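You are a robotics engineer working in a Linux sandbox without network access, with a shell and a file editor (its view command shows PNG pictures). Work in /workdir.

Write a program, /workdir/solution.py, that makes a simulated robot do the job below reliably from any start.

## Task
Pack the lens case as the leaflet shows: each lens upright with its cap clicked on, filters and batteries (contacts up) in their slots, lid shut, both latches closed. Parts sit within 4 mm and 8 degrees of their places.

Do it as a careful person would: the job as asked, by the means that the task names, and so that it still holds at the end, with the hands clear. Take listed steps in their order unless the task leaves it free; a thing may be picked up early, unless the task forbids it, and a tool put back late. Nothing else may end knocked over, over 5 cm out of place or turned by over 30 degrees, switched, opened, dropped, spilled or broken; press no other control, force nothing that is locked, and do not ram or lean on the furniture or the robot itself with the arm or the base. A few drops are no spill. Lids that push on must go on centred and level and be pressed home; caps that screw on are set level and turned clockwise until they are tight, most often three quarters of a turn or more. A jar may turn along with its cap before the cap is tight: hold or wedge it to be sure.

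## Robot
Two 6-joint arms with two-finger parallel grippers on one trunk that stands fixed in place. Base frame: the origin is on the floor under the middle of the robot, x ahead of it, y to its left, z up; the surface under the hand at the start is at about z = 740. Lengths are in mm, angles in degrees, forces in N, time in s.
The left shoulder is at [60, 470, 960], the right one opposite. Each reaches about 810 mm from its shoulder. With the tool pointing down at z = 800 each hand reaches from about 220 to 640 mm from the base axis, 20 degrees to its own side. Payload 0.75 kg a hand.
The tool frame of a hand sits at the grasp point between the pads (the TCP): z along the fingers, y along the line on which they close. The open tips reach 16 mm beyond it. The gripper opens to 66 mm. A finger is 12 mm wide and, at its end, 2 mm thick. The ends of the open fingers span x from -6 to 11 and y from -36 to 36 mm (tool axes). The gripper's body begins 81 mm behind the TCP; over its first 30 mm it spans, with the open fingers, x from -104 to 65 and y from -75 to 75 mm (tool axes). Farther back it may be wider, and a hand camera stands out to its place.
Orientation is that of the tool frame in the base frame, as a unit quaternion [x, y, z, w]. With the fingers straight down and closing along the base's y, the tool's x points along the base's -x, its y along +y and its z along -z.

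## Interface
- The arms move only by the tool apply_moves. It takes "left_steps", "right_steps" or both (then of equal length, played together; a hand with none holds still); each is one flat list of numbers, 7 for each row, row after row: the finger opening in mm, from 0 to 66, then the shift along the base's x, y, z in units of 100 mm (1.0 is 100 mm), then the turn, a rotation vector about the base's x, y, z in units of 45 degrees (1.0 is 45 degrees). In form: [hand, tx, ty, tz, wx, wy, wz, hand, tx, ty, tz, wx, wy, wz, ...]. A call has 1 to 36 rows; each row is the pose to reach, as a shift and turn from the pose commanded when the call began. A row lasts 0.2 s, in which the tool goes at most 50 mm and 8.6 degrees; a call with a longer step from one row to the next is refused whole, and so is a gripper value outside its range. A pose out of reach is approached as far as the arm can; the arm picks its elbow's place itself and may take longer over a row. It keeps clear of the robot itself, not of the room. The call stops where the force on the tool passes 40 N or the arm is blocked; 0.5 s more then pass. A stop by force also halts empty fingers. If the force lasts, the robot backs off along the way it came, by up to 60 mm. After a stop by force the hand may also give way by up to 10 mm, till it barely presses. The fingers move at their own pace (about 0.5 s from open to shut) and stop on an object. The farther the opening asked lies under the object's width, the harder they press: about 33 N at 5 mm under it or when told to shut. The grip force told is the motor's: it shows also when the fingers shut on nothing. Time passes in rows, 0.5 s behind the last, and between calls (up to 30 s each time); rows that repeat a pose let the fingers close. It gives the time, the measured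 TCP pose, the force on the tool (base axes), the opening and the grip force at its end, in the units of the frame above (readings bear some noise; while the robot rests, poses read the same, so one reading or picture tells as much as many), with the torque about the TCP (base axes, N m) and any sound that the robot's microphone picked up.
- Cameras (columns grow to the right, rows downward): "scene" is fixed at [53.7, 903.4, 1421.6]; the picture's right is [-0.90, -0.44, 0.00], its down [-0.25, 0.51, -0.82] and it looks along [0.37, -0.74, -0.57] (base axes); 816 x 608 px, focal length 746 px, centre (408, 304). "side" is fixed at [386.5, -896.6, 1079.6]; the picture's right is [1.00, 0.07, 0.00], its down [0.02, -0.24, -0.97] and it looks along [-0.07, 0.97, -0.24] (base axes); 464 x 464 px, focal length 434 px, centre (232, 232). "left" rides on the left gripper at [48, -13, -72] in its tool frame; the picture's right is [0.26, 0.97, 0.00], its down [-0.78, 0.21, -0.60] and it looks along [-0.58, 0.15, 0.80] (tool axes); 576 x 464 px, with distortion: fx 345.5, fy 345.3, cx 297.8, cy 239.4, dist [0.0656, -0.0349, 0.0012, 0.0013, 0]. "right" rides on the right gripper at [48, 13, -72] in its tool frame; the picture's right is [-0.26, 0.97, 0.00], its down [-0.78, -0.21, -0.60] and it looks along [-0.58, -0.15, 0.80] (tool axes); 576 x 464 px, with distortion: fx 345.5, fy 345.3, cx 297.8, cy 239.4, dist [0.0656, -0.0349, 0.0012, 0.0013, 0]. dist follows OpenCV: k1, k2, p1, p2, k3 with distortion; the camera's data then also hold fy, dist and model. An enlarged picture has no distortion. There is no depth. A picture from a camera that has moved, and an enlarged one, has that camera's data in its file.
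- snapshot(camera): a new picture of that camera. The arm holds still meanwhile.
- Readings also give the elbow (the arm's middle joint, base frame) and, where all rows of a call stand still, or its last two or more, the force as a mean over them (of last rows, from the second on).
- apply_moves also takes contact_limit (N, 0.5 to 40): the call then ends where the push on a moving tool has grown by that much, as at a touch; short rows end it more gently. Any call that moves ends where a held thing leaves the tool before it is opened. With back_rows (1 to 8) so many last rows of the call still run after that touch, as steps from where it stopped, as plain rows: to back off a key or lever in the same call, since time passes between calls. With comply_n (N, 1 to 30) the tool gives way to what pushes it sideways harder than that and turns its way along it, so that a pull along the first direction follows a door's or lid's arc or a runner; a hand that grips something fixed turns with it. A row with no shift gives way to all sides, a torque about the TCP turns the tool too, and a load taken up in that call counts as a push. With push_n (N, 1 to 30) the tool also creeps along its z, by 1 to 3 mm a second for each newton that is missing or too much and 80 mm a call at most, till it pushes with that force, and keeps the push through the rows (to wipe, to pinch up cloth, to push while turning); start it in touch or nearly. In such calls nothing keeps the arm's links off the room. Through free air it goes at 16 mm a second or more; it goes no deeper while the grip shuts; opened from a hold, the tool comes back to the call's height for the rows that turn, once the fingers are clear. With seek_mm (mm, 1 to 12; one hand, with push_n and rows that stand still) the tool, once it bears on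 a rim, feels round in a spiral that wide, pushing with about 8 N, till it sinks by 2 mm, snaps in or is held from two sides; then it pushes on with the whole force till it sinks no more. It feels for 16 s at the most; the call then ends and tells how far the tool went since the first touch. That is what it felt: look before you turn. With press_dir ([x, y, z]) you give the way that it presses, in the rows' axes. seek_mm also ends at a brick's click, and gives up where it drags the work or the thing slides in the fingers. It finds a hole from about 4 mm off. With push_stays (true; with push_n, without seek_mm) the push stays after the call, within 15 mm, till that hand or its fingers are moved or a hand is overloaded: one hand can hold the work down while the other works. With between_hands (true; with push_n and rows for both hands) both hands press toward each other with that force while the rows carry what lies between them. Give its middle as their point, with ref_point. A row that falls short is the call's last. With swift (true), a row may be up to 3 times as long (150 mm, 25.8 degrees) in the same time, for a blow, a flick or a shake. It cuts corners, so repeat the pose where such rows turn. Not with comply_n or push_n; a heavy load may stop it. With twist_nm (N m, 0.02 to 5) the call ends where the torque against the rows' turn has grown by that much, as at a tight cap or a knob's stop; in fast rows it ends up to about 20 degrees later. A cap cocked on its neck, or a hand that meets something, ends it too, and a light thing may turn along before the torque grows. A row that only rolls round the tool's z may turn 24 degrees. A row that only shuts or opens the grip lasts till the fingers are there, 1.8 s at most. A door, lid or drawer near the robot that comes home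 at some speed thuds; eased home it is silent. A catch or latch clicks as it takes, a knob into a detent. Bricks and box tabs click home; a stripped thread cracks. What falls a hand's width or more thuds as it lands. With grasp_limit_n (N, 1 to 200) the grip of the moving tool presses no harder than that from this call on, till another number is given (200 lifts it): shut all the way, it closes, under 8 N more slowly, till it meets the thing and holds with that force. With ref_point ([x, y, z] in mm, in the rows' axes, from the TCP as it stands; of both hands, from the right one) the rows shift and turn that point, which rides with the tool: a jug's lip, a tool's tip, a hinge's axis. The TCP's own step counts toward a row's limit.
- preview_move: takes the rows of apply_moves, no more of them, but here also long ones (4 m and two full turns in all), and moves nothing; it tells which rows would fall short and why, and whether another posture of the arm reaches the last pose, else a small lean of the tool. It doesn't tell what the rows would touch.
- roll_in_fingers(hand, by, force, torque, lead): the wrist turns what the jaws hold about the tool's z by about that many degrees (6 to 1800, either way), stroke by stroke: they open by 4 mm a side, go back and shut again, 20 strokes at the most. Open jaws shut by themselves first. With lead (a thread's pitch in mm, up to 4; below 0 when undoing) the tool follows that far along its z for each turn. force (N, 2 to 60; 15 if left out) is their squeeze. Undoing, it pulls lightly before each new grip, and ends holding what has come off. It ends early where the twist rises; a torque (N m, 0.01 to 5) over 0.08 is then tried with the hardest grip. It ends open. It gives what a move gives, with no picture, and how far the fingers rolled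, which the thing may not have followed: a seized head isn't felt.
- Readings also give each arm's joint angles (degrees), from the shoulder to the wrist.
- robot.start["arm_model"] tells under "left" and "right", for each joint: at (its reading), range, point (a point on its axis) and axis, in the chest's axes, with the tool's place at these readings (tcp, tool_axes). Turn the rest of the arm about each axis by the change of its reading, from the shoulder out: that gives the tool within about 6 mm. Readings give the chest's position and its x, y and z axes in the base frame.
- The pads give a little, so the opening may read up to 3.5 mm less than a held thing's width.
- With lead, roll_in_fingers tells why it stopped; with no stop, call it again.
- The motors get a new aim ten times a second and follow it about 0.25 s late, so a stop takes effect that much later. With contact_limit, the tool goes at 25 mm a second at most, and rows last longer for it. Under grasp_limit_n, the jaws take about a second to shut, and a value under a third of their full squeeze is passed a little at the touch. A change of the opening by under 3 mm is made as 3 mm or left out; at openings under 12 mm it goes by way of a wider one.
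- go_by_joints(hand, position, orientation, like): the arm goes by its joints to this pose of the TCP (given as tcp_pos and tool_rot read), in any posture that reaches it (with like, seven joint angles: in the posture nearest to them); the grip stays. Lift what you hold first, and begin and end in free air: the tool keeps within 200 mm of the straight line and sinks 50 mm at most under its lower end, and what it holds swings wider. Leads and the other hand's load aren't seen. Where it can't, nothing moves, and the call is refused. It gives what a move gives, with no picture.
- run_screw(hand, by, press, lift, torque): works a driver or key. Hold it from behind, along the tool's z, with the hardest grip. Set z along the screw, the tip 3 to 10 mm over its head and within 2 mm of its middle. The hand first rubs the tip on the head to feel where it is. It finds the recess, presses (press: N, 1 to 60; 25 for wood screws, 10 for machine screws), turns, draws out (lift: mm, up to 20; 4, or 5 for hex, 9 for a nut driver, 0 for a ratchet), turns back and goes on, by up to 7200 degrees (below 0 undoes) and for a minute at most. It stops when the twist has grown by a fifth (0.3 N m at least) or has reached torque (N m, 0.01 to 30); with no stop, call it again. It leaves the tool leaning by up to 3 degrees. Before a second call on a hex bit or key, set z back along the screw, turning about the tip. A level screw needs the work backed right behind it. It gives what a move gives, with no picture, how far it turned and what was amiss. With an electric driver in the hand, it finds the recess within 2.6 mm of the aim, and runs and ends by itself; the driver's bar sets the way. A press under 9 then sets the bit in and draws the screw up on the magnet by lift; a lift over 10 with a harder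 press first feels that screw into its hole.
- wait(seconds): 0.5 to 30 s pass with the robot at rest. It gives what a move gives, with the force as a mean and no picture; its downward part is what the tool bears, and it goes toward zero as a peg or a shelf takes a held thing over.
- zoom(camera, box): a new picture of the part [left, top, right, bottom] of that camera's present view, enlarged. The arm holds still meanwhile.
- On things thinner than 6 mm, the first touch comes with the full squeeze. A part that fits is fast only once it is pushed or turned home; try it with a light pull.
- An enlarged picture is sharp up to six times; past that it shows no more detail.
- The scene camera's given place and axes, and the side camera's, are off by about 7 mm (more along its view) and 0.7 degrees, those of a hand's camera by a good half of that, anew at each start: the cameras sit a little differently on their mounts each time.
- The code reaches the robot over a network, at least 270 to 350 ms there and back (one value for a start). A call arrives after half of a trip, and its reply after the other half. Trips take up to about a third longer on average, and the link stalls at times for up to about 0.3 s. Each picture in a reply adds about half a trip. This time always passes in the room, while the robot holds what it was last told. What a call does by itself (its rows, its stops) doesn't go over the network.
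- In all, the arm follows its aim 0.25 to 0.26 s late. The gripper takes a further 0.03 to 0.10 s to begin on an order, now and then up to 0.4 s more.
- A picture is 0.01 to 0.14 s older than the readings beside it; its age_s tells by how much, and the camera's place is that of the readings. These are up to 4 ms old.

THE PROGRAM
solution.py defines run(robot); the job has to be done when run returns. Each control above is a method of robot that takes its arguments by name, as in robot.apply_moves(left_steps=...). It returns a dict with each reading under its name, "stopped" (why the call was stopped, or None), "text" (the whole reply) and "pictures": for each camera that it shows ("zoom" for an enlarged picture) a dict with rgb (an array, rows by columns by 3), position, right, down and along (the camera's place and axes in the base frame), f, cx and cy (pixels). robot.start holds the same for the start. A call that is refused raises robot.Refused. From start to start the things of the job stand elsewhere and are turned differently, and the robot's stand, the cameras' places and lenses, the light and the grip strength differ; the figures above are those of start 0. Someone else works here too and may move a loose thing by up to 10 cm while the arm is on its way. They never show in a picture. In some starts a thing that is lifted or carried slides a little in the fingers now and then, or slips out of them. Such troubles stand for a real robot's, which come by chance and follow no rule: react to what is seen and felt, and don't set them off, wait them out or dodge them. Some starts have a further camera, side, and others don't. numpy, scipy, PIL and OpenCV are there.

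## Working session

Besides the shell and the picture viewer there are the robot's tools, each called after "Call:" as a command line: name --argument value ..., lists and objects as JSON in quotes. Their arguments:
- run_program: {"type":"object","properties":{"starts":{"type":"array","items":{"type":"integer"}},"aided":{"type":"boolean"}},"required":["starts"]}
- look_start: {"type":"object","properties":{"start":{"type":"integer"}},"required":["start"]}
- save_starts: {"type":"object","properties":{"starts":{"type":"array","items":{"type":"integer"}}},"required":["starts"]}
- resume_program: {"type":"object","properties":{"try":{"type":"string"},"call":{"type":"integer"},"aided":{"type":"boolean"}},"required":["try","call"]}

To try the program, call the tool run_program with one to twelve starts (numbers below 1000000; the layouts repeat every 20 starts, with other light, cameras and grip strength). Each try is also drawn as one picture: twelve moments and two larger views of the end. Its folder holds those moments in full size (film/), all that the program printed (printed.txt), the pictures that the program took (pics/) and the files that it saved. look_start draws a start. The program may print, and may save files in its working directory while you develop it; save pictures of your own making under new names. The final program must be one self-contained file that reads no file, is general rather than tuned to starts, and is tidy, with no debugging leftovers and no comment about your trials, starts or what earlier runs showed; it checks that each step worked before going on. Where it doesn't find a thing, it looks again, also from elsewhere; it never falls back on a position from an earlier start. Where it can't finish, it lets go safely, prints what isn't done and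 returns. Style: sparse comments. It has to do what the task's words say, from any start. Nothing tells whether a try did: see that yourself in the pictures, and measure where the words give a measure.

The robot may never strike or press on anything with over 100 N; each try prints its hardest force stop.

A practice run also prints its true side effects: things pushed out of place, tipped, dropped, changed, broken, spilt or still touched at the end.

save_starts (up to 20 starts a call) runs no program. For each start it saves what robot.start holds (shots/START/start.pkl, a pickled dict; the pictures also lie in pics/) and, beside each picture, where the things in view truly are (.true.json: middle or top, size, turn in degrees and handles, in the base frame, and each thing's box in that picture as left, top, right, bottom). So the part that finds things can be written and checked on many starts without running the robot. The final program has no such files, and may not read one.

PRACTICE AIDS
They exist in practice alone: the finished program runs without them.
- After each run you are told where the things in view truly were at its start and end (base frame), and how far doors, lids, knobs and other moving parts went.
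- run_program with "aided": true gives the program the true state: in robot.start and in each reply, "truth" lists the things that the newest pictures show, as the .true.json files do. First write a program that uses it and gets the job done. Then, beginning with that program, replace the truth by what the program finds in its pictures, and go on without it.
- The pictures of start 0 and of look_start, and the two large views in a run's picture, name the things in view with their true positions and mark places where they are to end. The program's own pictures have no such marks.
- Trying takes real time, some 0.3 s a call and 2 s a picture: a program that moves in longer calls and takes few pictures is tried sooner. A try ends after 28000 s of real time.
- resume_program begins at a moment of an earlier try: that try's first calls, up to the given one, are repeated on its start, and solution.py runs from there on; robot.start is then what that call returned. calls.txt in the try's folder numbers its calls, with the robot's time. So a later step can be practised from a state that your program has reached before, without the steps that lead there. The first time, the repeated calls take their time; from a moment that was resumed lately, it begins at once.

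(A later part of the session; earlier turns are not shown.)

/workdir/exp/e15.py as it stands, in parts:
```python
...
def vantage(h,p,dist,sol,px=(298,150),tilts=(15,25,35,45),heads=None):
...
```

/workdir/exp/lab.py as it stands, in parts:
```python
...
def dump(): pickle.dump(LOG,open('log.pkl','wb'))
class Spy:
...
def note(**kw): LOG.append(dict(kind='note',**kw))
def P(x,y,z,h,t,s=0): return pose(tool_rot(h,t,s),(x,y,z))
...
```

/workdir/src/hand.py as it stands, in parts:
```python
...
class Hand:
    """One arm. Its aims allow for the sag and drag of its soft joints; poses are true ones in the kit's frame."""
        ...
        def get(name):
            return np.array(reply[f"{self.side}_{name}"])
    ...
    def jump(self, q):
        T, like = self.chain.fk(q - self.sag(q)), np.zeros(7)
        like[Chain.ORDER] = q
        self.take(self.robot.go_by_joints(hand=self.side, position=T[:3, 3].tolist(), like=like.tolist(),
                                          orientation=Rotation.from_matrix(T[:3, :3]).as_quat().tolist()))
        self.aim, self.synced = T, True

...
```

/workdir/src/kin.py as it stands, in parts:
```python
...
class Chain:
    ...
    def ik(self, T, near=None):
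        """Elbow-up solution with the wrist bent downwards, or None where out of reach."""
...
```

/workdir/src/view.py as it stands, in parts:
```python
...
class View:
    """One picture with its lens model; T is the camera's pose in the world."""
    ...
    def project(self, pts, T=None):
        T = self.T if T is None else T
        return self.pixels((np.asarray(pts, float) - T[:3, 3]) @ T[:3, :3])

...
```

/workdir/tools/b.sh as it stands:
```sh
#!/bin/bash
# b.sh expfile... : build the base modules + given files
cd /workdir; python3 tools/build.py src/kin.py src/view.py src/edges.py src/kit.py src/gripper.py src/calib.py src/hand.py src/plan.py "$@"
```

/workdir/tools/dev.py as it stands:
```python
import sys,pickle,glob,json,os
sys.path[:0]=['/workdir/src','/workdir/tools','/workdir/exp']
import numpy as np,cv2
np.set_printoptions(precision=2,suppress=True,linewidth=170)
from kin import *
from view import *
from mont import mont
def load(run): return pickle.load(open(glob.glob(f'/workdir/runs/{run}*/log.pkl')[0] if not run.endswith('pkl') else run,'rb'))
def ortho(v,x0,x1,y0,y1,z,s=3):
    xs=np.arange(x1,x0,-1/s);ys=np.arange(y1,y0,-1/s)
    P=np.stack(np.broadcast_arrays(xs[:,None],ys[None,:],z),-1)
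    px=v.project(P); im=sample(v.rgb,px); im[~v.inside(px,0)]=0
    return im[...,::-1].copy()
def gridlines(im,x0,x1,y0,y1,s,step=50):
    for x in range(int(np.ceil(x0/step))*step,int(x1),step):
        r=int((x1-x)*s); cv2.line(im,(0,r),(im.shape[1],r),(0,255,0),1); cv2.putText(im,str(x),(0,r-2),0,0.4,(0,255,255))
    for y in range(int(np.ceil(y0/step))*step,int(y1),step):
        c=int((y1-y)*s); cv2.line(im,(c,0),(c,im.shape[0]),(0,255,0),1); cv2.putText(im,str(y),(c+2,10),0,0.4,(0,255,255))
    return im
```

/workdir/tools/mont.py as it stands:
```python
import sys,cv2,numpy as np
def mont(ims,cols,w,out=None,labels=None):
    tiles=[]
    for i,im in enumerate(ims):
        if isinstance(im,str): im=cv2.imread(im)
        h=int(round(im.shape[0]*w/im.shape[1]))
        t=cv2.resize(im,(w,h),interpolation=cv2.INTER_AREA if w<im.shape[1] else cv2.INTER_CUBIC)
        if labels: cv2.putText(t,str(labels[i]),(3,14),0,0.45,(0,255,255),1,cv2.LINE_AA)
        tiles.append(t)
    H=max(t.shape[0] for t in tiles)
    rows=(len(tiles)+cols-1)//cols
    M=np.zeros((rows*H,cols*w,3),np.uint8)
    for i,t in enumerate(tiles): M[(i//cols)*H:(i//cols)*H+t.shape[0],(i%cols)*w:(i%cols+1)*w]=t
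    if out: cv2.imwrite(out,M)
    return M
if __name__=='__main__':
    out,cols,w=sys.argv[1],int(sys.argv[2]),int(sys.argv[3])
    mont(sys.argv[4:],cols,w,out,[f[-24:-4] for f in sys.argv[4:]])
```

Call:
run_program --starts '[7,11,6,16,17,8]' --aided true

```text
start 7: the program ran to its end; ended at 118 s after 60 calls; force stops 0; side effects: none; picture: runs/022_start7/film.png
truly, at the start (base frame, mm): wide lens middle [357.0, 518.0, 762.0], turned 3.0 degrees; normal lens middle [431.0, 527.0, 764.0], turned 2.0 degrees; portrait lens middle [600.0, 328.0, 782.0], turned -76.0 degrees; long lens middle [516.0, 384.0, 785.0], turned 12.0 degrees; amber filter middle [380.0, -195.0, 778.0], turned -90.0 degrees; daylight filter middle [380.0, -245.0, 778.0], turned -90.0 degrees; dense filter middle [380.0, -145.0, 778.0], turned -90.0 degrees; camera battery middle [349.0, 361.0, 779.0], turned 159.0 degrees; camera battery middle [411.0, 390.0, 779.0], turned -18.0 degrees; wide lens cap middle [624.0, -228.0, 755.0], turned 136.0 degrees; normal lens cap middle [469.0, -128.0, 756.0], turned -147.0 degrees; portrait lens cap middle [562.0, -131.0, 756.0], turned -166.0 degrees; long lens cap middle [491.0, -271.0, 756.0], turned 144.0 degrees; left case latch middle [337.0, 155.0, 780.0], turned to 75.0 degrees (shut 0.0, open 75.0); right case latch middle [337.0, -15.0, 780.0], turned to 75.0 degrees (shut 0.0, open 75.0); lens case middle [449.0, 70.0, 773.0], turned -90.0 degrees
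truly, at the end (base frame, mm): wide lens middle [357.0, 518.0, 762.0], turned 3.0 degrees; normal lens middle [431.0, 527.0, 764.0], turned 2.0 degrees; portrait lens middle [600.0, 328.0, 782.0], turned -76.0 degrees; long lens middle [516.0, 384.0, 785.0], turned 12.0 degrees; amber filter middle [380.0, -195.0, 778.0], turned -90.0 degrees; daylight filter middle [380.0, -245.0, 778.0], turned -90.0 degrees; dense filter middle [380.0, -145.0, 778.0], turned -90.0 degrees; camera battery middle [349.0, 361.0, 779.0], turned 159.0 degrees; camera battery middle [411.0, 390.0, 779.0], turned -18.0 degrees; wide lens cap middle [624.0, -228.0, 755.0], turned 136.0 degrees; normal lens cap middle [469.0, -128.0, 756.0], turned -147.0 degrees; portrait lens cap middle [562.0, -131.0, 756.0], turned -166.0 degrees; long lens cap middle [491.0, -271.0, 756.0], turned 144.0 degrees; left case latch middle [337.0, 155.0, 780.0], turned to 75.0 degrees (shut 0.0, open 75.0); right case latch middle [337.0, -15.0, 780.0], turned to 75.0 degrees (shut 0.0, open 75.0); white lead middle [690.0, -226.0, 743.0]
truly, parts that move: left case latch turns from 0 (shut) to 75 (open) degrees: 75 at the start, 75 to 75 on the way, 75 at the end; right case latch turns from 0 (shut) to 75 (open) degrees: 75 at the start, 75 to 75 on the way, 75 at the end; lens case lid turns from 0 (shut) to 100 (open) degrees: 100 at the start, 100 to 100 on the way, 100 at the end
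no close work board
no close leaflet
no close work board
no close white plug
[424, 376, 288, 218, 100, 89, 27, 40, 173, 162, 62, 120, 0, 0, 557, 394, 260, 284, 256, 65, 178, 106, 170, 133]

start 11: the program ran to its end; ended at 137 s after 62 calls; force stops 0; side effects: none; picture: runs/022_start11/film.png
truly, at the start (base frame, mm): wide lens middle [362.0, 204.0, 776.0], turned -101.0 degrees; normal lens middle [356.0, 440.0, 774.0], turned -153.0 degrees; portrait lens middle [543.0, 401.0, 782.0], turned -160.0 degrees; long lens middle [453.0, 325.0, 785.0], turned -97.0 degrees; amber filter middle [330.0, -245.0, 778.0], turned -90.0 degrees; daylight filter middle [330.0, -295.0, 778.0], turned -90.0 degrees; dense filter middle [330.0, -195.0, 778.0], turned -90.0 degrees; camera battery middle [234.0, 241.0, 750.0], turned -63.0 degrees; camera battery middle [445.0, 396.0, 779.0], turned 166.0 degrees; wide lens cap middle [471.0, -193.0, 756.0], turned -96.0 degrees; normal lens cap middle [393.0, -196.0, 756.0], turned -90.0 degrees; portrait lens cap middle [561.0, -160.0, 756.0], turned -65.0 degrees; long lens cap middle [445.0, -331.0, 756.0], turned 78.0 degrees; left case latch middle [287.0, 105.0, 780.0], turned to 75.0 degrees (shut 0.0, open 75.0); lens case lid middle [552.0, 20.0, 882.0], turned to 100.0 degrees (shut 0.0, open 100.0); lens case middle [399.0, 20.0, 773.0], turned -90.0 degrees
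truly, at the end (base frame, mm): wide lens middle [362.0, 204.0, 776.0], turned -101.0 degrees; normal lens middle [356.0, 440.0, 774.0], turned -153.0 degrees; portrait lens middle [543.0, 401.0, 782.0], turned -160.0 degrees; long lens middle [453.0, 325.0, 785.0], turned -97.0 degrees; amber filter middle [330.0, -245.0, 778.0], turned -90.0 degrees; daylight filter middle [330.0, -295.0, 778.0], turned -90.0 degrees; dense filter middle [330.0, -195.0, 778.0], turned -90.0 degrees; camera battery middle [234.0, 241.0, 750.0], turned -63.0 degrees; camera battery middle [445.0, 396.0, 779.0], turned 166.0 degrees; wide lens cap middle [471.0, -193.0, 756.0], turned -96.0 degrees; normal lens cap middle [393.0, -196.0, 756.0], turned -90.0 degrees; portrait lens cap middle [561.0, -160.0, 756.0], turned -65.0 degrees; long lens cap middle [445.0, -331.0, 756.0], turned 78.0 degrees; right case latch middle [287.0, -65.0, 780.0], turned to 75.0 degrees (shut 0.0, open 75.0); left case latch middle [287.0, 105.0, 780.0], turned to 75.0 degrees (shut 0.0, open 75.0); white lead middle [640.0, -276.0, 743.0]
truly, parts that move: left case latch turns from 0 (shut) to 75 (open) degrees: 75 at the start, 75 to 75 on the way, 75 at the end; lens case lid turns from 0 (shut) to 100 (open) degrees: 100 at the start, 100 to 100 on the way, 100 at the end; right case latch turns from 0 (shut) to 75 (open) degrees: 75 at the start, 75 to 75 on the way, 75 at the end
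no close camera battery
no close work board
no close leaflet
no close white plug
no close white plug
[438, 440, 288, 246, 118, 110, 182, 52, 130, 175, 93, 0, 0, 463, 333, 237, 320, 209, 66, 175, 141, 138, 88, 168]

start 6: the program ran to its end; ended at 107 s after 56 calls; force stops 0; side effects: none; picture: runs/022_start6/film.png
truly, at the start (base frame, mm): wide lens middle [367.0, 296.0, 776.0], turned -112.0 degrees; normal lens middle [452.0, 289.0, 779.0], turned -108.0 degrees; portrait lens middle [555.0, 313.0, 782.0], turned 100.0 degrees; long lens middle [495.0, 436.0, 785.0], turned 82.0 degrees; amber filter middle [330.0, -195.0, 778.0], turned -90.0 degrees; daylight filter middle [330.0, -245.0, 778.0], turned -90.0 degrees; dense filter middle [330.0, -145.0, 778.0], turned -90.0 degrees; camera battery middle [313.0, 430.0, 779.0], turned -92.0 degrees; camera battery middle [228.0, 363.0, 759.0], turned -110.0 degrees; wide lens cap middle [555.0, -220.0, 756.0], turned 73.0 degrees; normal lens cap middle [322.0, -317.0, 756.0], turned 40.0 degrees; portrait lens cap middle [488.0, -136.0, 756.0], turned -18.0 degrees; long lens cap middle [422.0, -257.0, 756.0], turned -166.0 degrees; right case latch middle [287.0, -15.0, 780.0], turned to 75.0 degrees (shut 0.0, open 75.0); lens case middle [399.0, 70.0, 773.0], turned -90.0 degrees; lens case lid middle [552.0, 70.0, 882.0], turned to 100.0 degrees (shut 0.0, open 100.0)
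truly, at the end (base frame, mm): wide lens middle [367.0, 296.0, 776.0], turned -112.0 degrees; normal lens middle [452.0, 289.0, 779.0], turned -108.0 degrees; portrait lens middle [555.0, 313.0, 782.0], turned 100.0 degrees; long lens middle [495.0, 436.0, 785.0], turned 82.0 degrees; amber filter middle [330.0, -195.0, 778.0], turned -90.0 degrees; daylight filter middle [330.0, -245.0, 778.0], turned -90.0 degrees; dense filter middle [330.0, -145.0, 778.0], turned -90.0 degrees; camera battery middle [313.0, 430.0, 779.0], turned -92.0 degrees; camera battery middle [228.0, 363.0, 759.0], turned -110.0 degrees; wide lens cap middle [555.0, -220.0, 756.0], turned 73.0 degrees; normal lens cap middle [322.0, -317.0, 756.0], turned 40.0 degrees; portrait lens cap middle [488.0, -136.0, 756.0], turned -18.0 degrees; long lens cap middle [422.0, -257.0, 756.0], turned -166.0 degrees; right case latch middle [287.0, -15.0, 780.0], turned to 75.0 degrees (shut 0.0, open 75.0); left case latch middle [287.0, 155.0, 780.0], turned to 75.0 degrees (shut 0.0, open 75.0); white lead middle [640.0, -226.0, 743.0]
truly, parts that move: right case latch turns from 0 (shut) to 75 (open) degrees: 75 at the start, 75 to 75 on the way, 75 at the end; lens case lid turns from 0 (shut) to 100 (open) degrees: 100 at the start, 100 to 100 on the way, 100 at the end; left case latch turns from 0 (shut) to 75 (open) degrees: 75 at the start, 75 to 75 on the way, 75 at the end
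no close work board
no close leaflet
no close work board
no close white plug
no close white plug
[375, 348, 239, 177, 73, 83, 135, 171, 159, 89, 38, 27, 449, 336, 235, 355, 255, 61, 199, 77, 178, 126]

start 16: the program ran to its end; ended at 111 s after 58 calls; force stops 0; side effects: none; picture: runs/022_start16/film.png
truly, at the start (base frame, mm): wide lens middle [231.0, 202.0, 762.0], turned 97.0 degrees; normal lens middle [494.0, 234.0, 779.0], turned -13.0 degrees; portrait lens middle [406.0, 220.0, 782.0], turned 136.0 degrees; long lens middle [479.0, 372.0, 785.0], turned -62.0 degrees; amber filter middle [330.0, -245.0, 778.0], turned -90.0 degrees; daylight filter middle [330.0, -295.0, 778.0], turned -90.0 degrees; dense filter middle [330.0, -195.0, 778.0], turned -90.0 degrees; camera battery middle [344.0, 395.0, 779.0], turned 83.0 degrees; camera battery middle [316.0, 303.0, 779.0], turned 88.0 degrees; wide lens cap middle [567.0, -322.0, 756.0], turned -49.0 degrees; normal lens cap middle [411.0, -189.0, 756.0], turned 30.0 degrees; portrait lens cap middle [568.0, -201.0, 756.0], turned 167.0 degrees; long lens cap middle [371.0, -346.0, 756.0], turned -10.0 degrees; left case latch middle [287.0, 105.0, 780.0], turned to 75.0 degrees (shut 0.0, open 75.0); lens case lid middle [552.0, 20.0, 882.0], turned to 100.0 degrees (shut 0.0, open 100.0); lens case middle [399.0, 20.0, 773.0], turned -90.0 degrees
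truly, at the end (base frame, mm): wide lens middle [231.0, 202.0, 762.0], turned 97.0 degrees; normal lens middle [494.0, 234.0, 779.0], turned -13.0 degrees; portrait lens middle [406.0, 220.0, 782.0], turned 136.0 degrees; long lens middle [479.0, 372.0, 785.0], turned -62.0 degrees; amber filter middle [330.0, -245.0, 778.0], turned -90.0 degrees; daylight filter middle [330.0, -295.0, 778.0], turned -90.0 degrees; dense filter middle [330.0, -195.0, 778.0], turned -90.0 degrees; camera battery middle [344.0, 395.0, 779.0], turned 83.0 degrees; camera battery middle [316.0, 303.0, 779.0], turned 88.0 degrees; wide lens cap middle [567.0, -322.0, 756.0], turned -49.0 degrees; normal lens cap middle [411.0, -189.0, 756.0], turned 30.0 degrees; portrait lens cap middle [568.0, -201.0, 756.0], turned 167.0 degrees; long lens cap middle [371.0, -346.0, 756.0], turned -10.0 degrees; right case latch middle [287.0, -65.0, 780.0], turned to 75.0 degrees (shut 0.0, open 75.0); left case latch middle [287.0, 105.0, 780.0], turned to 75.0 degrees (shut 0.0, open 75.0); leaflet middle [720.0, 427.0, 873.0], turned -88.0 degrees
truly, parts that move: left case latch turns from 0 (shut) to 75 (open) degrees: 75 at the start, 75 to 75 on the way, 75 at the end; lens case lid turns from 0 (shut) to 100 (open) degrees: 100 at the start, 100 to 100 on the way, 100 at the end; right case latch turns from 0 (shut) to 75 (open) degrees: 75 at the start, 75 to 75 on the way, 75 at the end
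no close leaflet
no close work board
no close white plug
[438, 401, 272, 245, 126, 99, 35, 261, 209, 147, 61, 94, 194, 342, 361, 235, 292, 289, 64, 165, 112, 149, 89]

start 17: the program ran to its end; ended at 168 s after 71 calls; force stops 0; side effects: none; picture: runs/022_start17/film.png
truly, at the start (base frame, mm): wide lens middle [472.0, 441.0, 770.0], turned 27.0 degrees; normal lens middle [543.0, 316.0, 779.0], turned 52.0 degrees; portrait lens middle [261.0, 312.0, 777.0], turned 5.0 degrees; long lens middle [447.0, 334.0, 785.0], turned -157.0 degrees; amber filter middle [330.0, -245.0, 778.0], turned -90.0 degrees; daylight filter middle [330.0, -295.0, 778.0], turned -90.0 degrees; dense filter middle [330.0, -195.0, 778.0], turned -90.0 degrees; camera battery middle [368.0, 285.0, 779.0], turned 50.0 degrees; camera battery middle [341.0, 372.0, 779.0], turned 22.0 degrees; wide lens cap middle [559.0, -283.0, 756.0], turned 156.0 degrees; normal lens cap middle [527.0, -374.0, 756.0], turned -81.0 degrees; portrait lens cap middle [467.0, -182.0, 756.0], turned -81.0 degrees; long lens cap middle [449.0, -279.0, 756.0], turned 34.0 degrees; left case latch middle [287.0, 105.0, 780.0], turned to 75.0 degrees (shut 0.0, open 75.0); right case latch middle [287.0, -65.0, 780.0], turned to 75.0 degrees (shut 0.0, open 75.0); lens case lid middle [552.0, 20.0, 882.0], turned to 100.0 degrees (shut 0.0, open 100.0)
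truly, at the end (base frame, mm): wide lens middle [472.0, 441.0, 770.0], turned 27.0 degrees; normal lens middle [543.0, 316.0, 779.0], turned 52.0 degrees; portrait lens middle [261.0, 312.0, 777.0], turned 5.0 degrees; long lens middle [447.0, 334.0, 785.0], turned -157.0 degrees; amber filter middle [330.0, -245.0, 778.0], turned -90.0 degrees; daylight filter middle [330.0, -295.0, 778.0], turned -90.0 degrees; dense filter middle [330.0, -195.0, 778.0], turned -90.0 degrees; camera battery middle [368.0, 285.0, 779.0], turned 50.0 degrees; camera battery middle [341.0, 372.0, 779.0], turned 22.0 degrees; wide lens cap middle [559.0, -283.0, 756.0], turned 156.0 degrees; normal lens cap middle [527.0, -374.0, 756.0], turned -81.0 degrees; portrait lens cap middle [467.0, -182.0, 756.0], turned -81.0 degrees; long lens cap middle [449.0, -279.0, 756.0], turned 34.0 degrees; left case latch middle [287.0, 105.0, 780.0], turned to 75.0 degrees (shut 0.0, open 75.0); right case latch middle [287.0, -65.0, 780.0], turned to 75.0 degrees (shut 0.0, open 75.0); leaflet middle [710.0, 397.0, 873.0], turned -84.0 degrees
truly, parts that move: left case latch turns from 0 (shut) to 75 (open) degrees: 75 at the start, 75 to 75 on the way, 75 at the end; right case latch turns from 0 (shut) to 75 (open) degrees: 75 at the start, 75 to 75 on the way, 75 at the end; lens case lid turns from 0 (shut) to 100 (open) degrees: 100 at the start, 100 to 100 on the way, 100 at the end
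no close leaflet
[425, 418, 234, 197, 90, 89, 73, 167, 31, 162, 132, 74, 200, 0, 0, 478, 343, 211, 296, 187, 66, 144, 73, 158, 140, 138, 82, 43]

start 8: the program ran to its end; ended at 130 s after 63 calls; force stops 0; side effects: none; picture: runs/022_start8/film.png
truly, at the start (base frame, mm): wide lens middle [310.0, 476.0, 762.0], turned 177.0 degrees; normal lens middle [514.0, 398.0, 779.0], turned -41.0 degrees; portrait lens middle [511.0, 213.0, 782.0], turned -24.0 degrees; long lens middle [359.0, 314.0, 785.0], turned 89.0 degrees; amber filter middle [330.0, -245.0, 778.0], turned -90.0 degrees; daylight filter middle [330.0, -295.0, 778.0], turned -90.0 degrees; dense filter middle [330.0, -195.0, 778.0], turned -90.0 degrees; camera battery middle [285.0, 283.0, 779.0], turned -90.0 degrees; camera battery middle [287.0, 329.0, 779.0], turned 123.0 degrees; wide lens cap middle [583.0, -341.0, 752.0], turned -87.0 degrees; normal lens cap middle [445.0, -188.0, 756.0], turned 123.0 degrees; portrait lens cap middle [548.0, -239.0, 756.0], turned -140.0 degrees; long lens cap middle [444.0, -315.0, 756.0], turned -136.0 degrees; left case latch middle [287.0, 105.0, 780.0], turned to 75.0 degrees (shut 0.0, open 75.0); right case latch middle [287.0, -65.0, 780.0], turned to 75.0 degrees (shut 0.0, open 75.0); lens case lid middle [552.0, 20.0, 882.0], turned to 100.0 degrees (shut 0.0, open 100.0)
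truly, at the end (base frame, mm): wide lens middle [310.0, 476.0, 762.0], turned 177.0 degrees; normal lens middle [514.0, 398.0, 779.0], turned -41.0 degrees; portrait lens middle [511.0, 213.0, 782.0], turned -24.0 degrees; long lens middle [359.0, 314.0, 785.0], turned 89.0 degrees; amber filter middle [330.0, -245.0, 778.0], turned -90.0 degrees; daylight filter middle [330.0, -295.0, 778.0], turned -90.0 degrees; dense filter middle [330.0, -195.0, 778.0], turned -90.0 degrees; camera battery middle [285.0, 283.0, 779.0], turned -90.0 degrees; camera battery middle [287.0, 329.0, 779.0], turned 123.0 degrees; wide lens cap middle [583.0, -341.0, 752.0], turned -87.0 degrees; normal lens cap middle [445.0, -188.0, 756.0], turned 123.0 degrees; portrait lens cap middle [548.0, -239.0, 756.0], turned -140.0 degrees; long lens cap middle [444.0, -315.0, 756.0], turned -136.0 degrees; right case latch middle [287.0, -65.0, 780.0], turned to 75.0 degrees (shut 0.0, open 75.0); left case latch middle [287.0, 105.0, 780.0], turned to 75.0 degrees (shut 0.0, open 75.0); white lead middle [640.0, -276.0, 743.0]
truly, parts that move: left case latch turns from 0 (shut) to 75 (open) degrees: 75 at the start, 75 to 75 on the way, 75 at the end; right case latch turns from 0 (shut) to 75 (open) degrees: 75 at the start, 75 to 75 on the way, 75 at the end; lens case lid turns from 0 (shut) to 100 (open) degrees: 100 at the start, 100 to 100 on the way, 100 at the end
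no close work board
no close leaflet
[446, 449, 297, 261, 114, 93, 27, 165, 253, 115, 36, 49, 450, 313, 195, 275, 167, 62, 72, 145, 160, 114, 163, 73, 32]
```

```bash
cd /workdir
cat >> tools/dev.py <<'EOF'
def views(run):
    """list of View with .T, .note (dict), .tag"""
    log=load(run);out=[];pic=None
    for e in log:
        if e['kind']=='snapshot': pic=list(e['r']['pictures'].values())[0]
        elif e.get('what')=='view':
            v=View(pic);v.T=e['T'];v.note=e;v.tag='';v.name='';v.width=e['width'];v.mount=e['mount'];out.append(v)
        elif e.get('what') in('survey','close'): out[-1].tag=e['what'];out[-1].name=e.get('name','')
    return out
def truths(run):
    log=load(run);allp={}
    for e in log:
        for t in (e.get('r') or {}).get('truth',[]):
            if 'size' in t: allp[(t['name'],round(t['centre'][0]/25),round(t['centre'][1]/25))]=t
    c=[t for t in allp.values() if t['name']=='lens case'][0]['centre'];o=np.array([c[0]+6,c[1],751])
    return [dict(t,p=np.array(t['centre'])-o) for t in allp.values()]
def sheet(ims,cols,w,out='/workdir/tmp/m.png',rgb=True):
    ims=[cv2.resize(np.ascontiguousarray(i),(w,int(w*i.shape[0]/i.shape[1])),interpolation=cv2.INTER_AREA if w<i.shape[1] else cv2.INTER_CUBIC) for i in ims]
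    h=max(i.shape[0] for i in ims);rows=(len(ims)+cols-1)//cols;M=np.zeros((rows*h,cols*w,3),np.uint8)
    for k,i in enumerate(ims): M[k//cols*h:k//cols*h+i.shape[0],k%cols*w:k%cols*w+w]=i
    cv2.imwrite(out,M[...,::-1] if rgb else M)
EOF
cat > tmp/t2.py <<'EOF'
exec(open('/workdir/tools/dev.py').read())
ims=[]
for s in (7,11):
    ims+=[v.rgb for v in views(f'022_start{s}') if v.tag=='survey'][1:]
sheet(ims,4,400)
for s in range(20):
    for f in glob.glob(f'shots/{s}/pics/*.true.json'):
        for t in json.load(open(f))['things']:
            if 'lens' not in t['name'] and 'filter' not in t['name'] and 'batt' not in t['name'] and 'case' not in t['name']: print(s,t['name'],t['centre'],t.get('size'),t.get('yaw'))
seen=set()
for s in (7,11,6,16,17,8):
    for t in truths(f'022_start{s}'):
        if 'lens' not in t['name'] and 'filter' not in t['name'] and 'batt' not in t['name']: print(s,t['name'],t['p'],t.get('size'),t.get('yaw'))
EOF
python3 tmp/t2.py
```

```text
7 work board [20.  0.  1.] [800.0, 290.0, 25.0] -90.0
7 leaflet [344. 387. 122.] [420.0, 193.0, 265.0] -105.0
7 blue plug [126. 775.  -4.] [14.0, 14.0, 70.0] -2.0
7 red plug [164. 775.  -4.] [14.0, 14.0, 70.0] -2.0
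7 red plug [206. 775.  -4.] [14.0, 14.0, 70.0] -2.0
7 blue plug [ 84. 775.  -4.] [14.0, 14.0, 70.0] -2.0
7 white plug [ 214. -175.   -5.] [12.0, 12.0, 50.0] -179.0
7 white plug [ 256. -175.   -5.] [12.0, 12.0, 50.0] -179.0
11 work board [20.  0.  1.] [800.0, 290.0, 25.0] -90.0
11 leaflet [355. 378. 122.] [420.0, 193.0, 265.0] -96.0
11 blue plug [ 84. 775.  -4.] [14.0, 14.0, 70.0] -2.0
11 blue plug [126. 775.  -4.] [14.0, 14.0, 70.0] -2.0
11 red plug [164. 775.  -4.] [14.0, 14.0, 70.0] -2.0
11 white plug [ 214. -175.   -5.] [12.0, 12.0, 50.0] -179.0
11 white plug [ 256. -175.   -5.] [12.0, 12.0, 50.0] -179.0
6 work board [20.  0.  1.] [800.0, 290.0, 25.0] -90.0
6 leaflet [319. 398. 122.] [420.0, 193.0, 265.0] -84.0
6 white plug [ 214. -175.   -5.] [12.0, 12.0, 50.0] -179.0
6 white plug [ 256. -175.   -5.] [12.0, 12.0, 50.0] -179.0
16 work board [20.  0.  1.] [800.0, 290.0, 25.0] -90.0
16 leaflet [315. 407. 122.] [420.0, 193.0, 265.0] -88.0
16 white plug [ 214. -175.   -5.] [12.0, 12.0, 50.0] -179.0
16 white plug [ 256. -175.   -5.] [12.0, 12.0, 50.0] -179.0
17 work board [20.  0.  1.] [800.0, 290.0, 25.0] -90.0
17 leaflet [305. 377. 122.] [420.0, 193.0, 265.0] -84.0
17 blue plug [ 84. 775.  -4.] [14.0, 14.0, 70.0] -2.0
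17 blue plug [126. 775.  -4.] [14.0, 14.0, 70.0] -2.0
17 red plug [164. 775.  -4.] [14.0, 14.0, 70.0] -2.0
17 white plug [ 214. -175.   -5.] [12.0, 12.0, 50.0] -179.0
17 white plug [ 256. -175.   -5.] [12.0, 12.0, 50.0] -179.0
17 yellow plug [ 294. -173.   -5.] [12.0, 12.0, 54.0] -178.0
8 work board [20.  0.  1.] [800.0, 290.0, 25.0] -90.0
8 leaflet [320. 378. 122.] [420.0, 193.0, 265.0] -82.0
8 white plug [ 214. -175.   -5.] [12.0, 12.0, 50.0] -179.0
8 white plug [ 256. -175.   -5.] [12.0, 12.0, 50.0] -179.0
8 yellow plug [ 294. -173.   -5.] [12.0, 12.0, 54.0] -178.0
```

View /workdir/tmp/m.png

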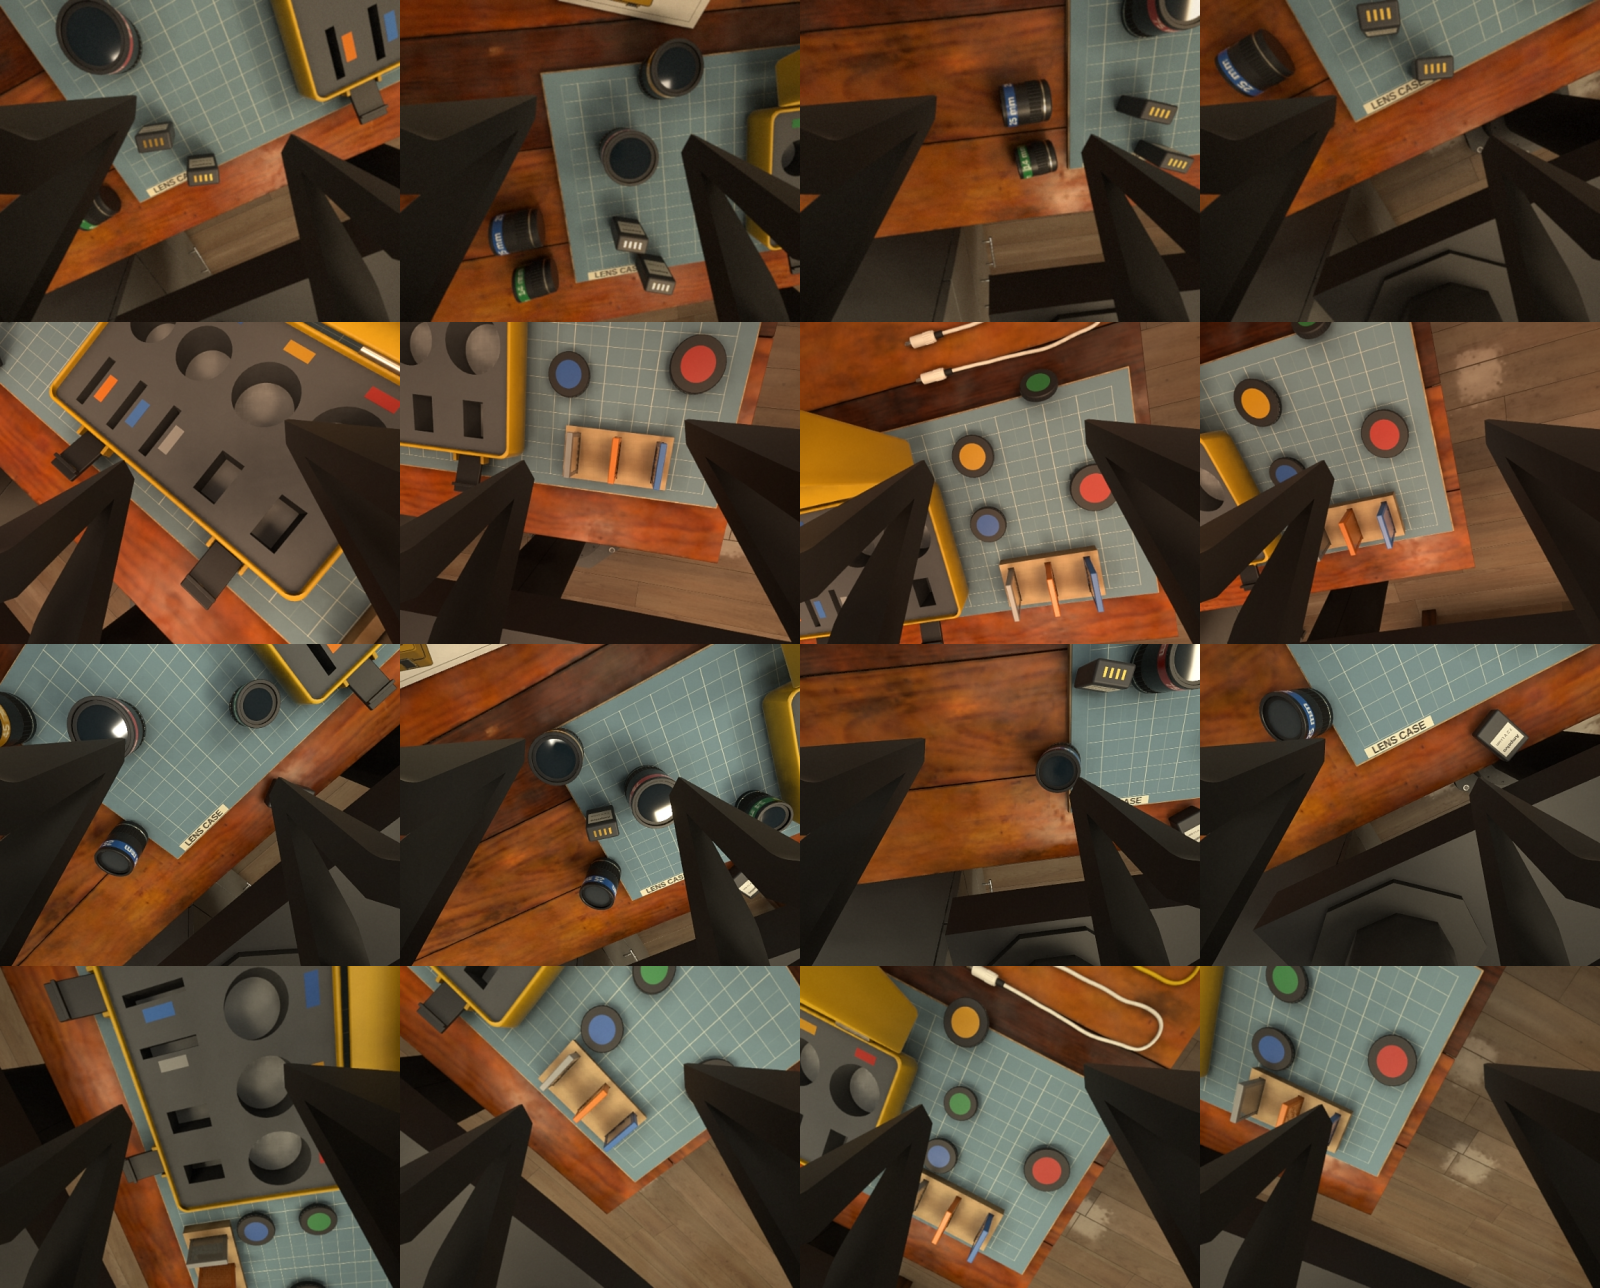

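```bash
cd /workdir; cat > tmp/t2.py <<'EOF'
exec(open('/workdir/tools/dev.py').read())
ims=[]
for s in (7,11,6,16,17,8):
    T=truths(f'022_start{s}')
    for t in T:
        if not any(k in t['name'] for k in('lens','batt','filter')) or 'case' in t['name']: continue
        if s not in (7,) and not t['tilt']: continue
        best=None
        for v in views(f'022_start{s}'):
            if v.tag=='close' and v.name==t['name']:
                c=v.project(t['p']);d=np.linalg.norm(c-(298,130))
                if d<40: best=(v,c)
        if best:
            v,c=best;im=cv2.getRectSubPix(v.rgb,(200,200),tuple(map(float,c)));im=cv2.resize((255*(im/255)**0.6).astype(np.uint8),(400,400),interpolation=cv2.INTER_CUBIC)
            cv2.putText(im,f"{s} {t['name']} t{t['tilt']} y{t['yaw']:.0f}",(2,14),0,0.5,(255,255,0));ims.append(im)
print(len(ims));sheet(ims,5,320)
EOF
python3 tmp/t2.py
```

```text
18
```

View /workdir/tmp/m.png

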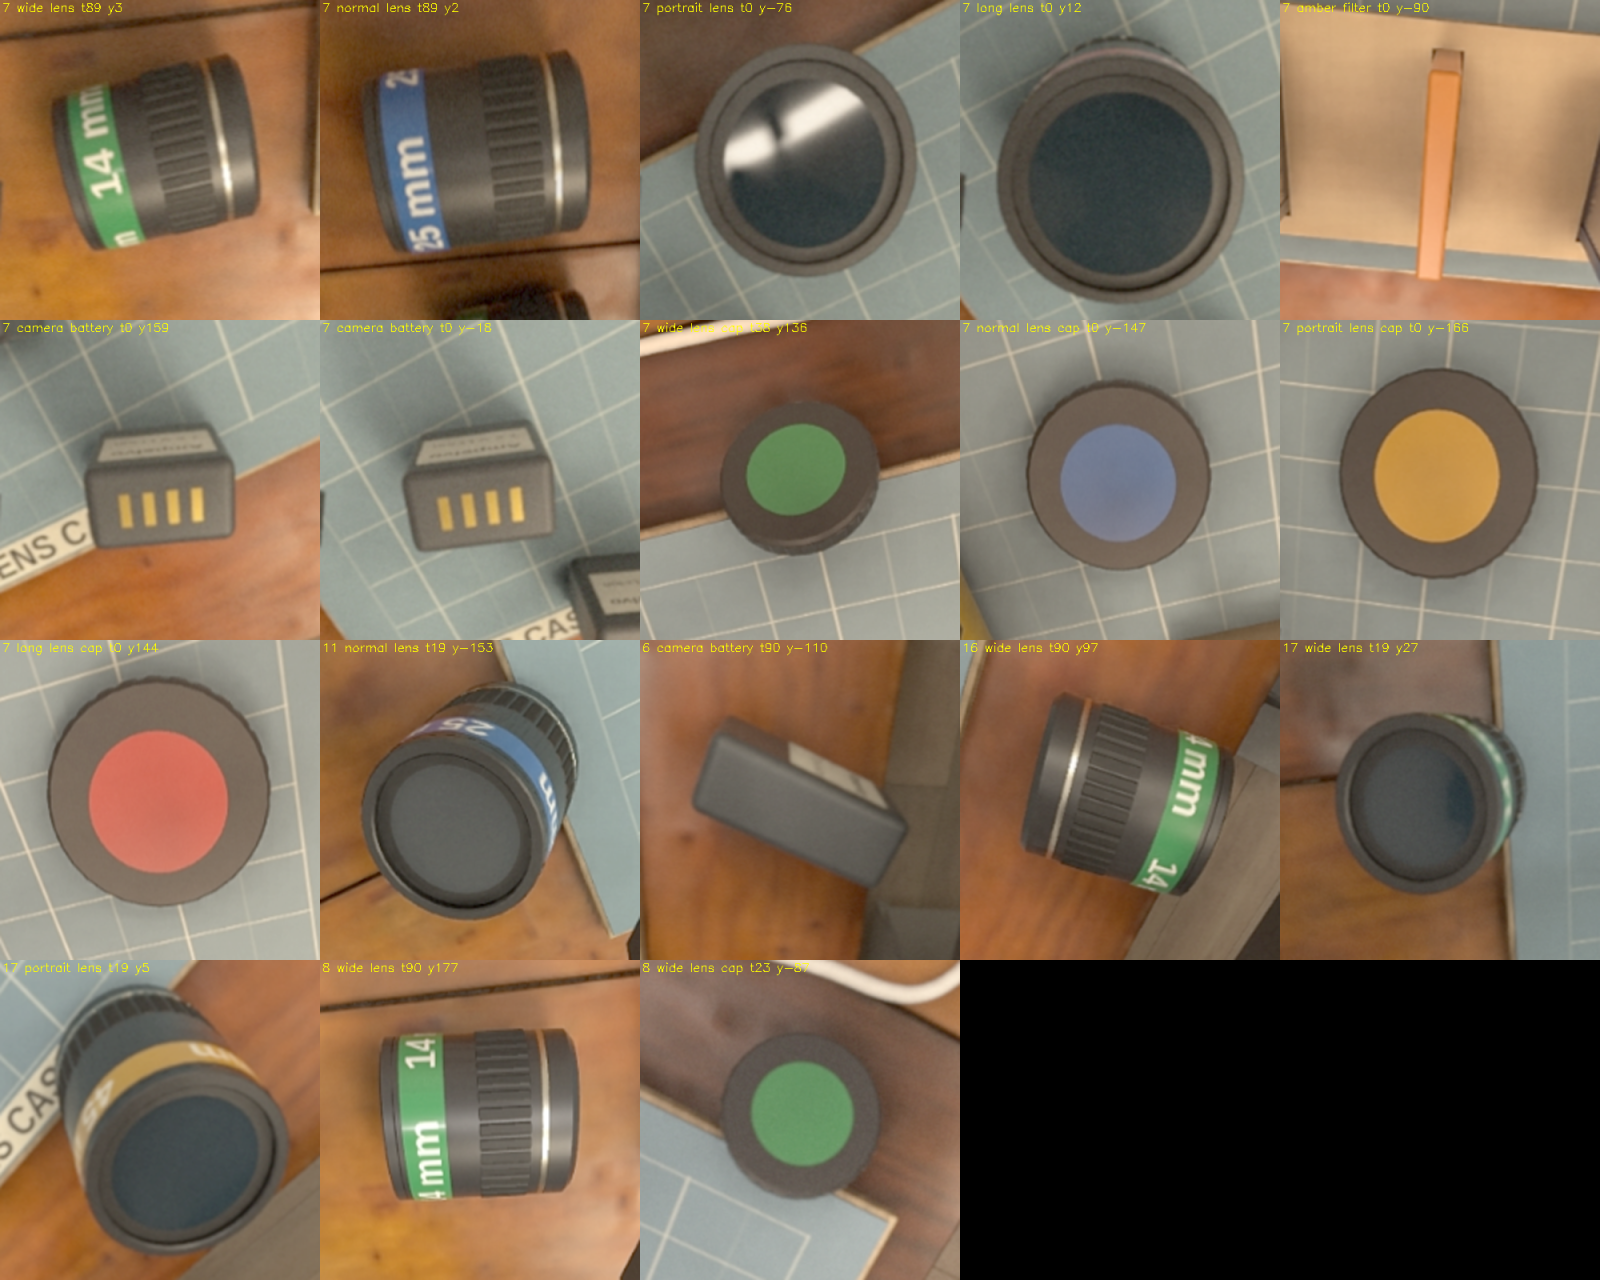

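```bash
cd /workdir; cat > exp/e16.py <<'EOF'
from lab import *
def run(robot):
    robot=Spy(robot)
    try:
        for side,s in (('left',1),('right',-1)):
            h=Hand(robot,side);h.jump(h.chain.ik(P(200,s*250,1150,0,10,180)))
        seen=set()
        for cam in ('scene','side'):
            if cam not in robot.start['pictures']: continue
            robot.snapshot(camera=cam);v=View(robot.start['pictures'][cam])
            for t in list(robot.truth):
                if 'size' in t and any(k in t['name'] for k in('lens','batt','filter')) and 'case' not in t['name']:
                    p=np.array(t['centre'])
                    if (cam=='side')!=(p[1]<0): continue
                    c=v.project(p);half=v.f[0]*55/np.linalg.norm(p-v.T[:3,3])
                    try: robot.zoom(camera=cam,box=[int(c[0]-half),int(c[1]-half),int(c[0]+half),int(c[1]+half)]);note(what='zoom',t=t,cam=cam)
                    except robot.Refused: pass
    finally: dump()
EOF
tools/b.sh exp/lab.py exp/e16.py
```

```text
(no output)
```

Call:
run_program --starts '[0]' --aided true

```text
start 0: the program ran to its end; ended at 15 s after 21 calls; force stops 0; side effects: none; picture: runs/023_start0/film.png
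truly, at the start (base frame, mm): wide lens middle [431.0, 207.0, 776.0], turned 0.0 degrees; normal lens middle [518.0, 407.0, 779.0], turned 146.0 degrees; portrait lens middle [525.0, 245.0, 782.0], turned -90.0 degrees; long lens middle [284.0, 255.0, 785.0], turned -52.0 degrees; amber filter middle [330.0, -245.0, 778.0], turned -90.0 degrees; daylight filter middle [330.0, -295.0, 778.0], turned -90.0 degrees; dense filter middle [330.0, -195.0, 778.0], turned -90.0 degrees; camera battery middle [379.0, 277.0, 779.0], turned 100.0 degrees; camera battery middle [393.0, 346.0, 779.0], turned 111.0 degrees; wide lens cap middle [341.0, -344.0, 756.0], turned 3.0 degrees; normal lens cap middle [580.0, -304.0, 753.0], turned -13.0 degrees; portrait lens cap middle [477.0, -200.0, 756.0], turned -156.0 degrees; long lens cap middle [430.0, -300.0, 756.0], turned -90.0 degrees; left case latch middle [287.0, 105.0, 780.0], turned to 75.0 degrees (shut 0.0, open 75.0); lens case lid middle [552.0, 20.0, 882.0], turned to 100.0 degrees (shut 0.0, open 100.0); lens case middle [399.0, 20.0, 773.0], turned -90.0 degrees
truly, at the end (base frame, mm): wide lens middle [431.0, 207.0, 776.0], turned 0.0 degrees; normal lens middle [518.0, 407.0, 779.0], turned 146.0 degrees; portrait lens middle [525.0, 245.0, 782.0], turned -90.0 degrees; long lens middle [284.0, 255.0, 785.0], turned -52.0 degrees; amber filter middle [330.0, -245.0, 778.0], turned -90.0 degrees; daylight filter middle [330.0, -295.0, 778.0], turned -90.0 degrees; dense filter middle [330.0, -195.0, 778.0], turned -90.0 degrees; camera battery middle [379.0, 277.0, 779.0], turned 100.0 degrees; camera battery middle [393.0, 346.0, 779.0], turned 111.0 degrees; wide lens cap middle [341.0, -344.0,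 756.0], turned 3.0 degrees; normal lens cap middle [580.0, -304.0, 753.0], turned -13.0 degrees; portrait lens cap middle [477.0, -200.0, 756.0], turned -156.0 degrees; long lens cap middle [430.0, -300.0, 756.0], turned -90.0 degrees; left case latch middle [287.0, 105.0, 780.0], turned to 75.0 degrees (shut 0.0, open 75.0); right case latch middle [287.0, -65.0, 780.0], turned to 75.0 degrees (shut 0.0, open 75.0)
truly, parts that move: left case latch turns from 0 (shut) to 75 (open) degrees: 75 at the start, 75 to 75 on the way, 75 at the end; lens case lid turns from 0 (shut) to 100 (open) degrees: 100 at the start, 100 to 100 on the way, 100 at the end; right case latch turns from 0 (shut) to 75 (open) degrees: 75 at the start, 75 to 75 on the way, 75 at the end
```

```bash
cd /workdir; cat > tmp/t2.py <<'EOF'
exec(open('/workdir/tools/dev.py').read())
ims=[]
for e in load('023_start0'):
    if e['kind']=='zoom': pic=e['r']['pictures']['zoom']
    if e.get('what')=='zoom':
        im=(255*(pic['rgb']/255)**0.55).astype(np.uint8);print(e['t']['name'],im.shape,pic['f']);ims.append(im)
sheet([ims[k] for k in (0,3,4,6,7,9,10,11,12)if k<len(ims)],3,480)
EOF
python3 tmp/t2.py
```

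```text
wide lens (608, 816, 3) 5667.9
normal lens (608, 816, 3) 5152.6
portrait lens (608, 816, 3) 5667.9
long lens (608, 816, 3) 5152.6
camera battery (608, 816, 3) 5272.5
camera battery (608, 816, 3) 5094.8
amber filter (464, 464, 3) 3002.4
daylight filter (464, 464, 3) 2833.3
dense filter (464, 464, 3) 3244.5
wide lens cap (464, 464, 3) 2682.1
normal lens cap (464, 464, 3) 2958.2
portrait lens cap (464, 464, 3) 3244.5
long lens cap (464, 464, 3) 2873.7
```

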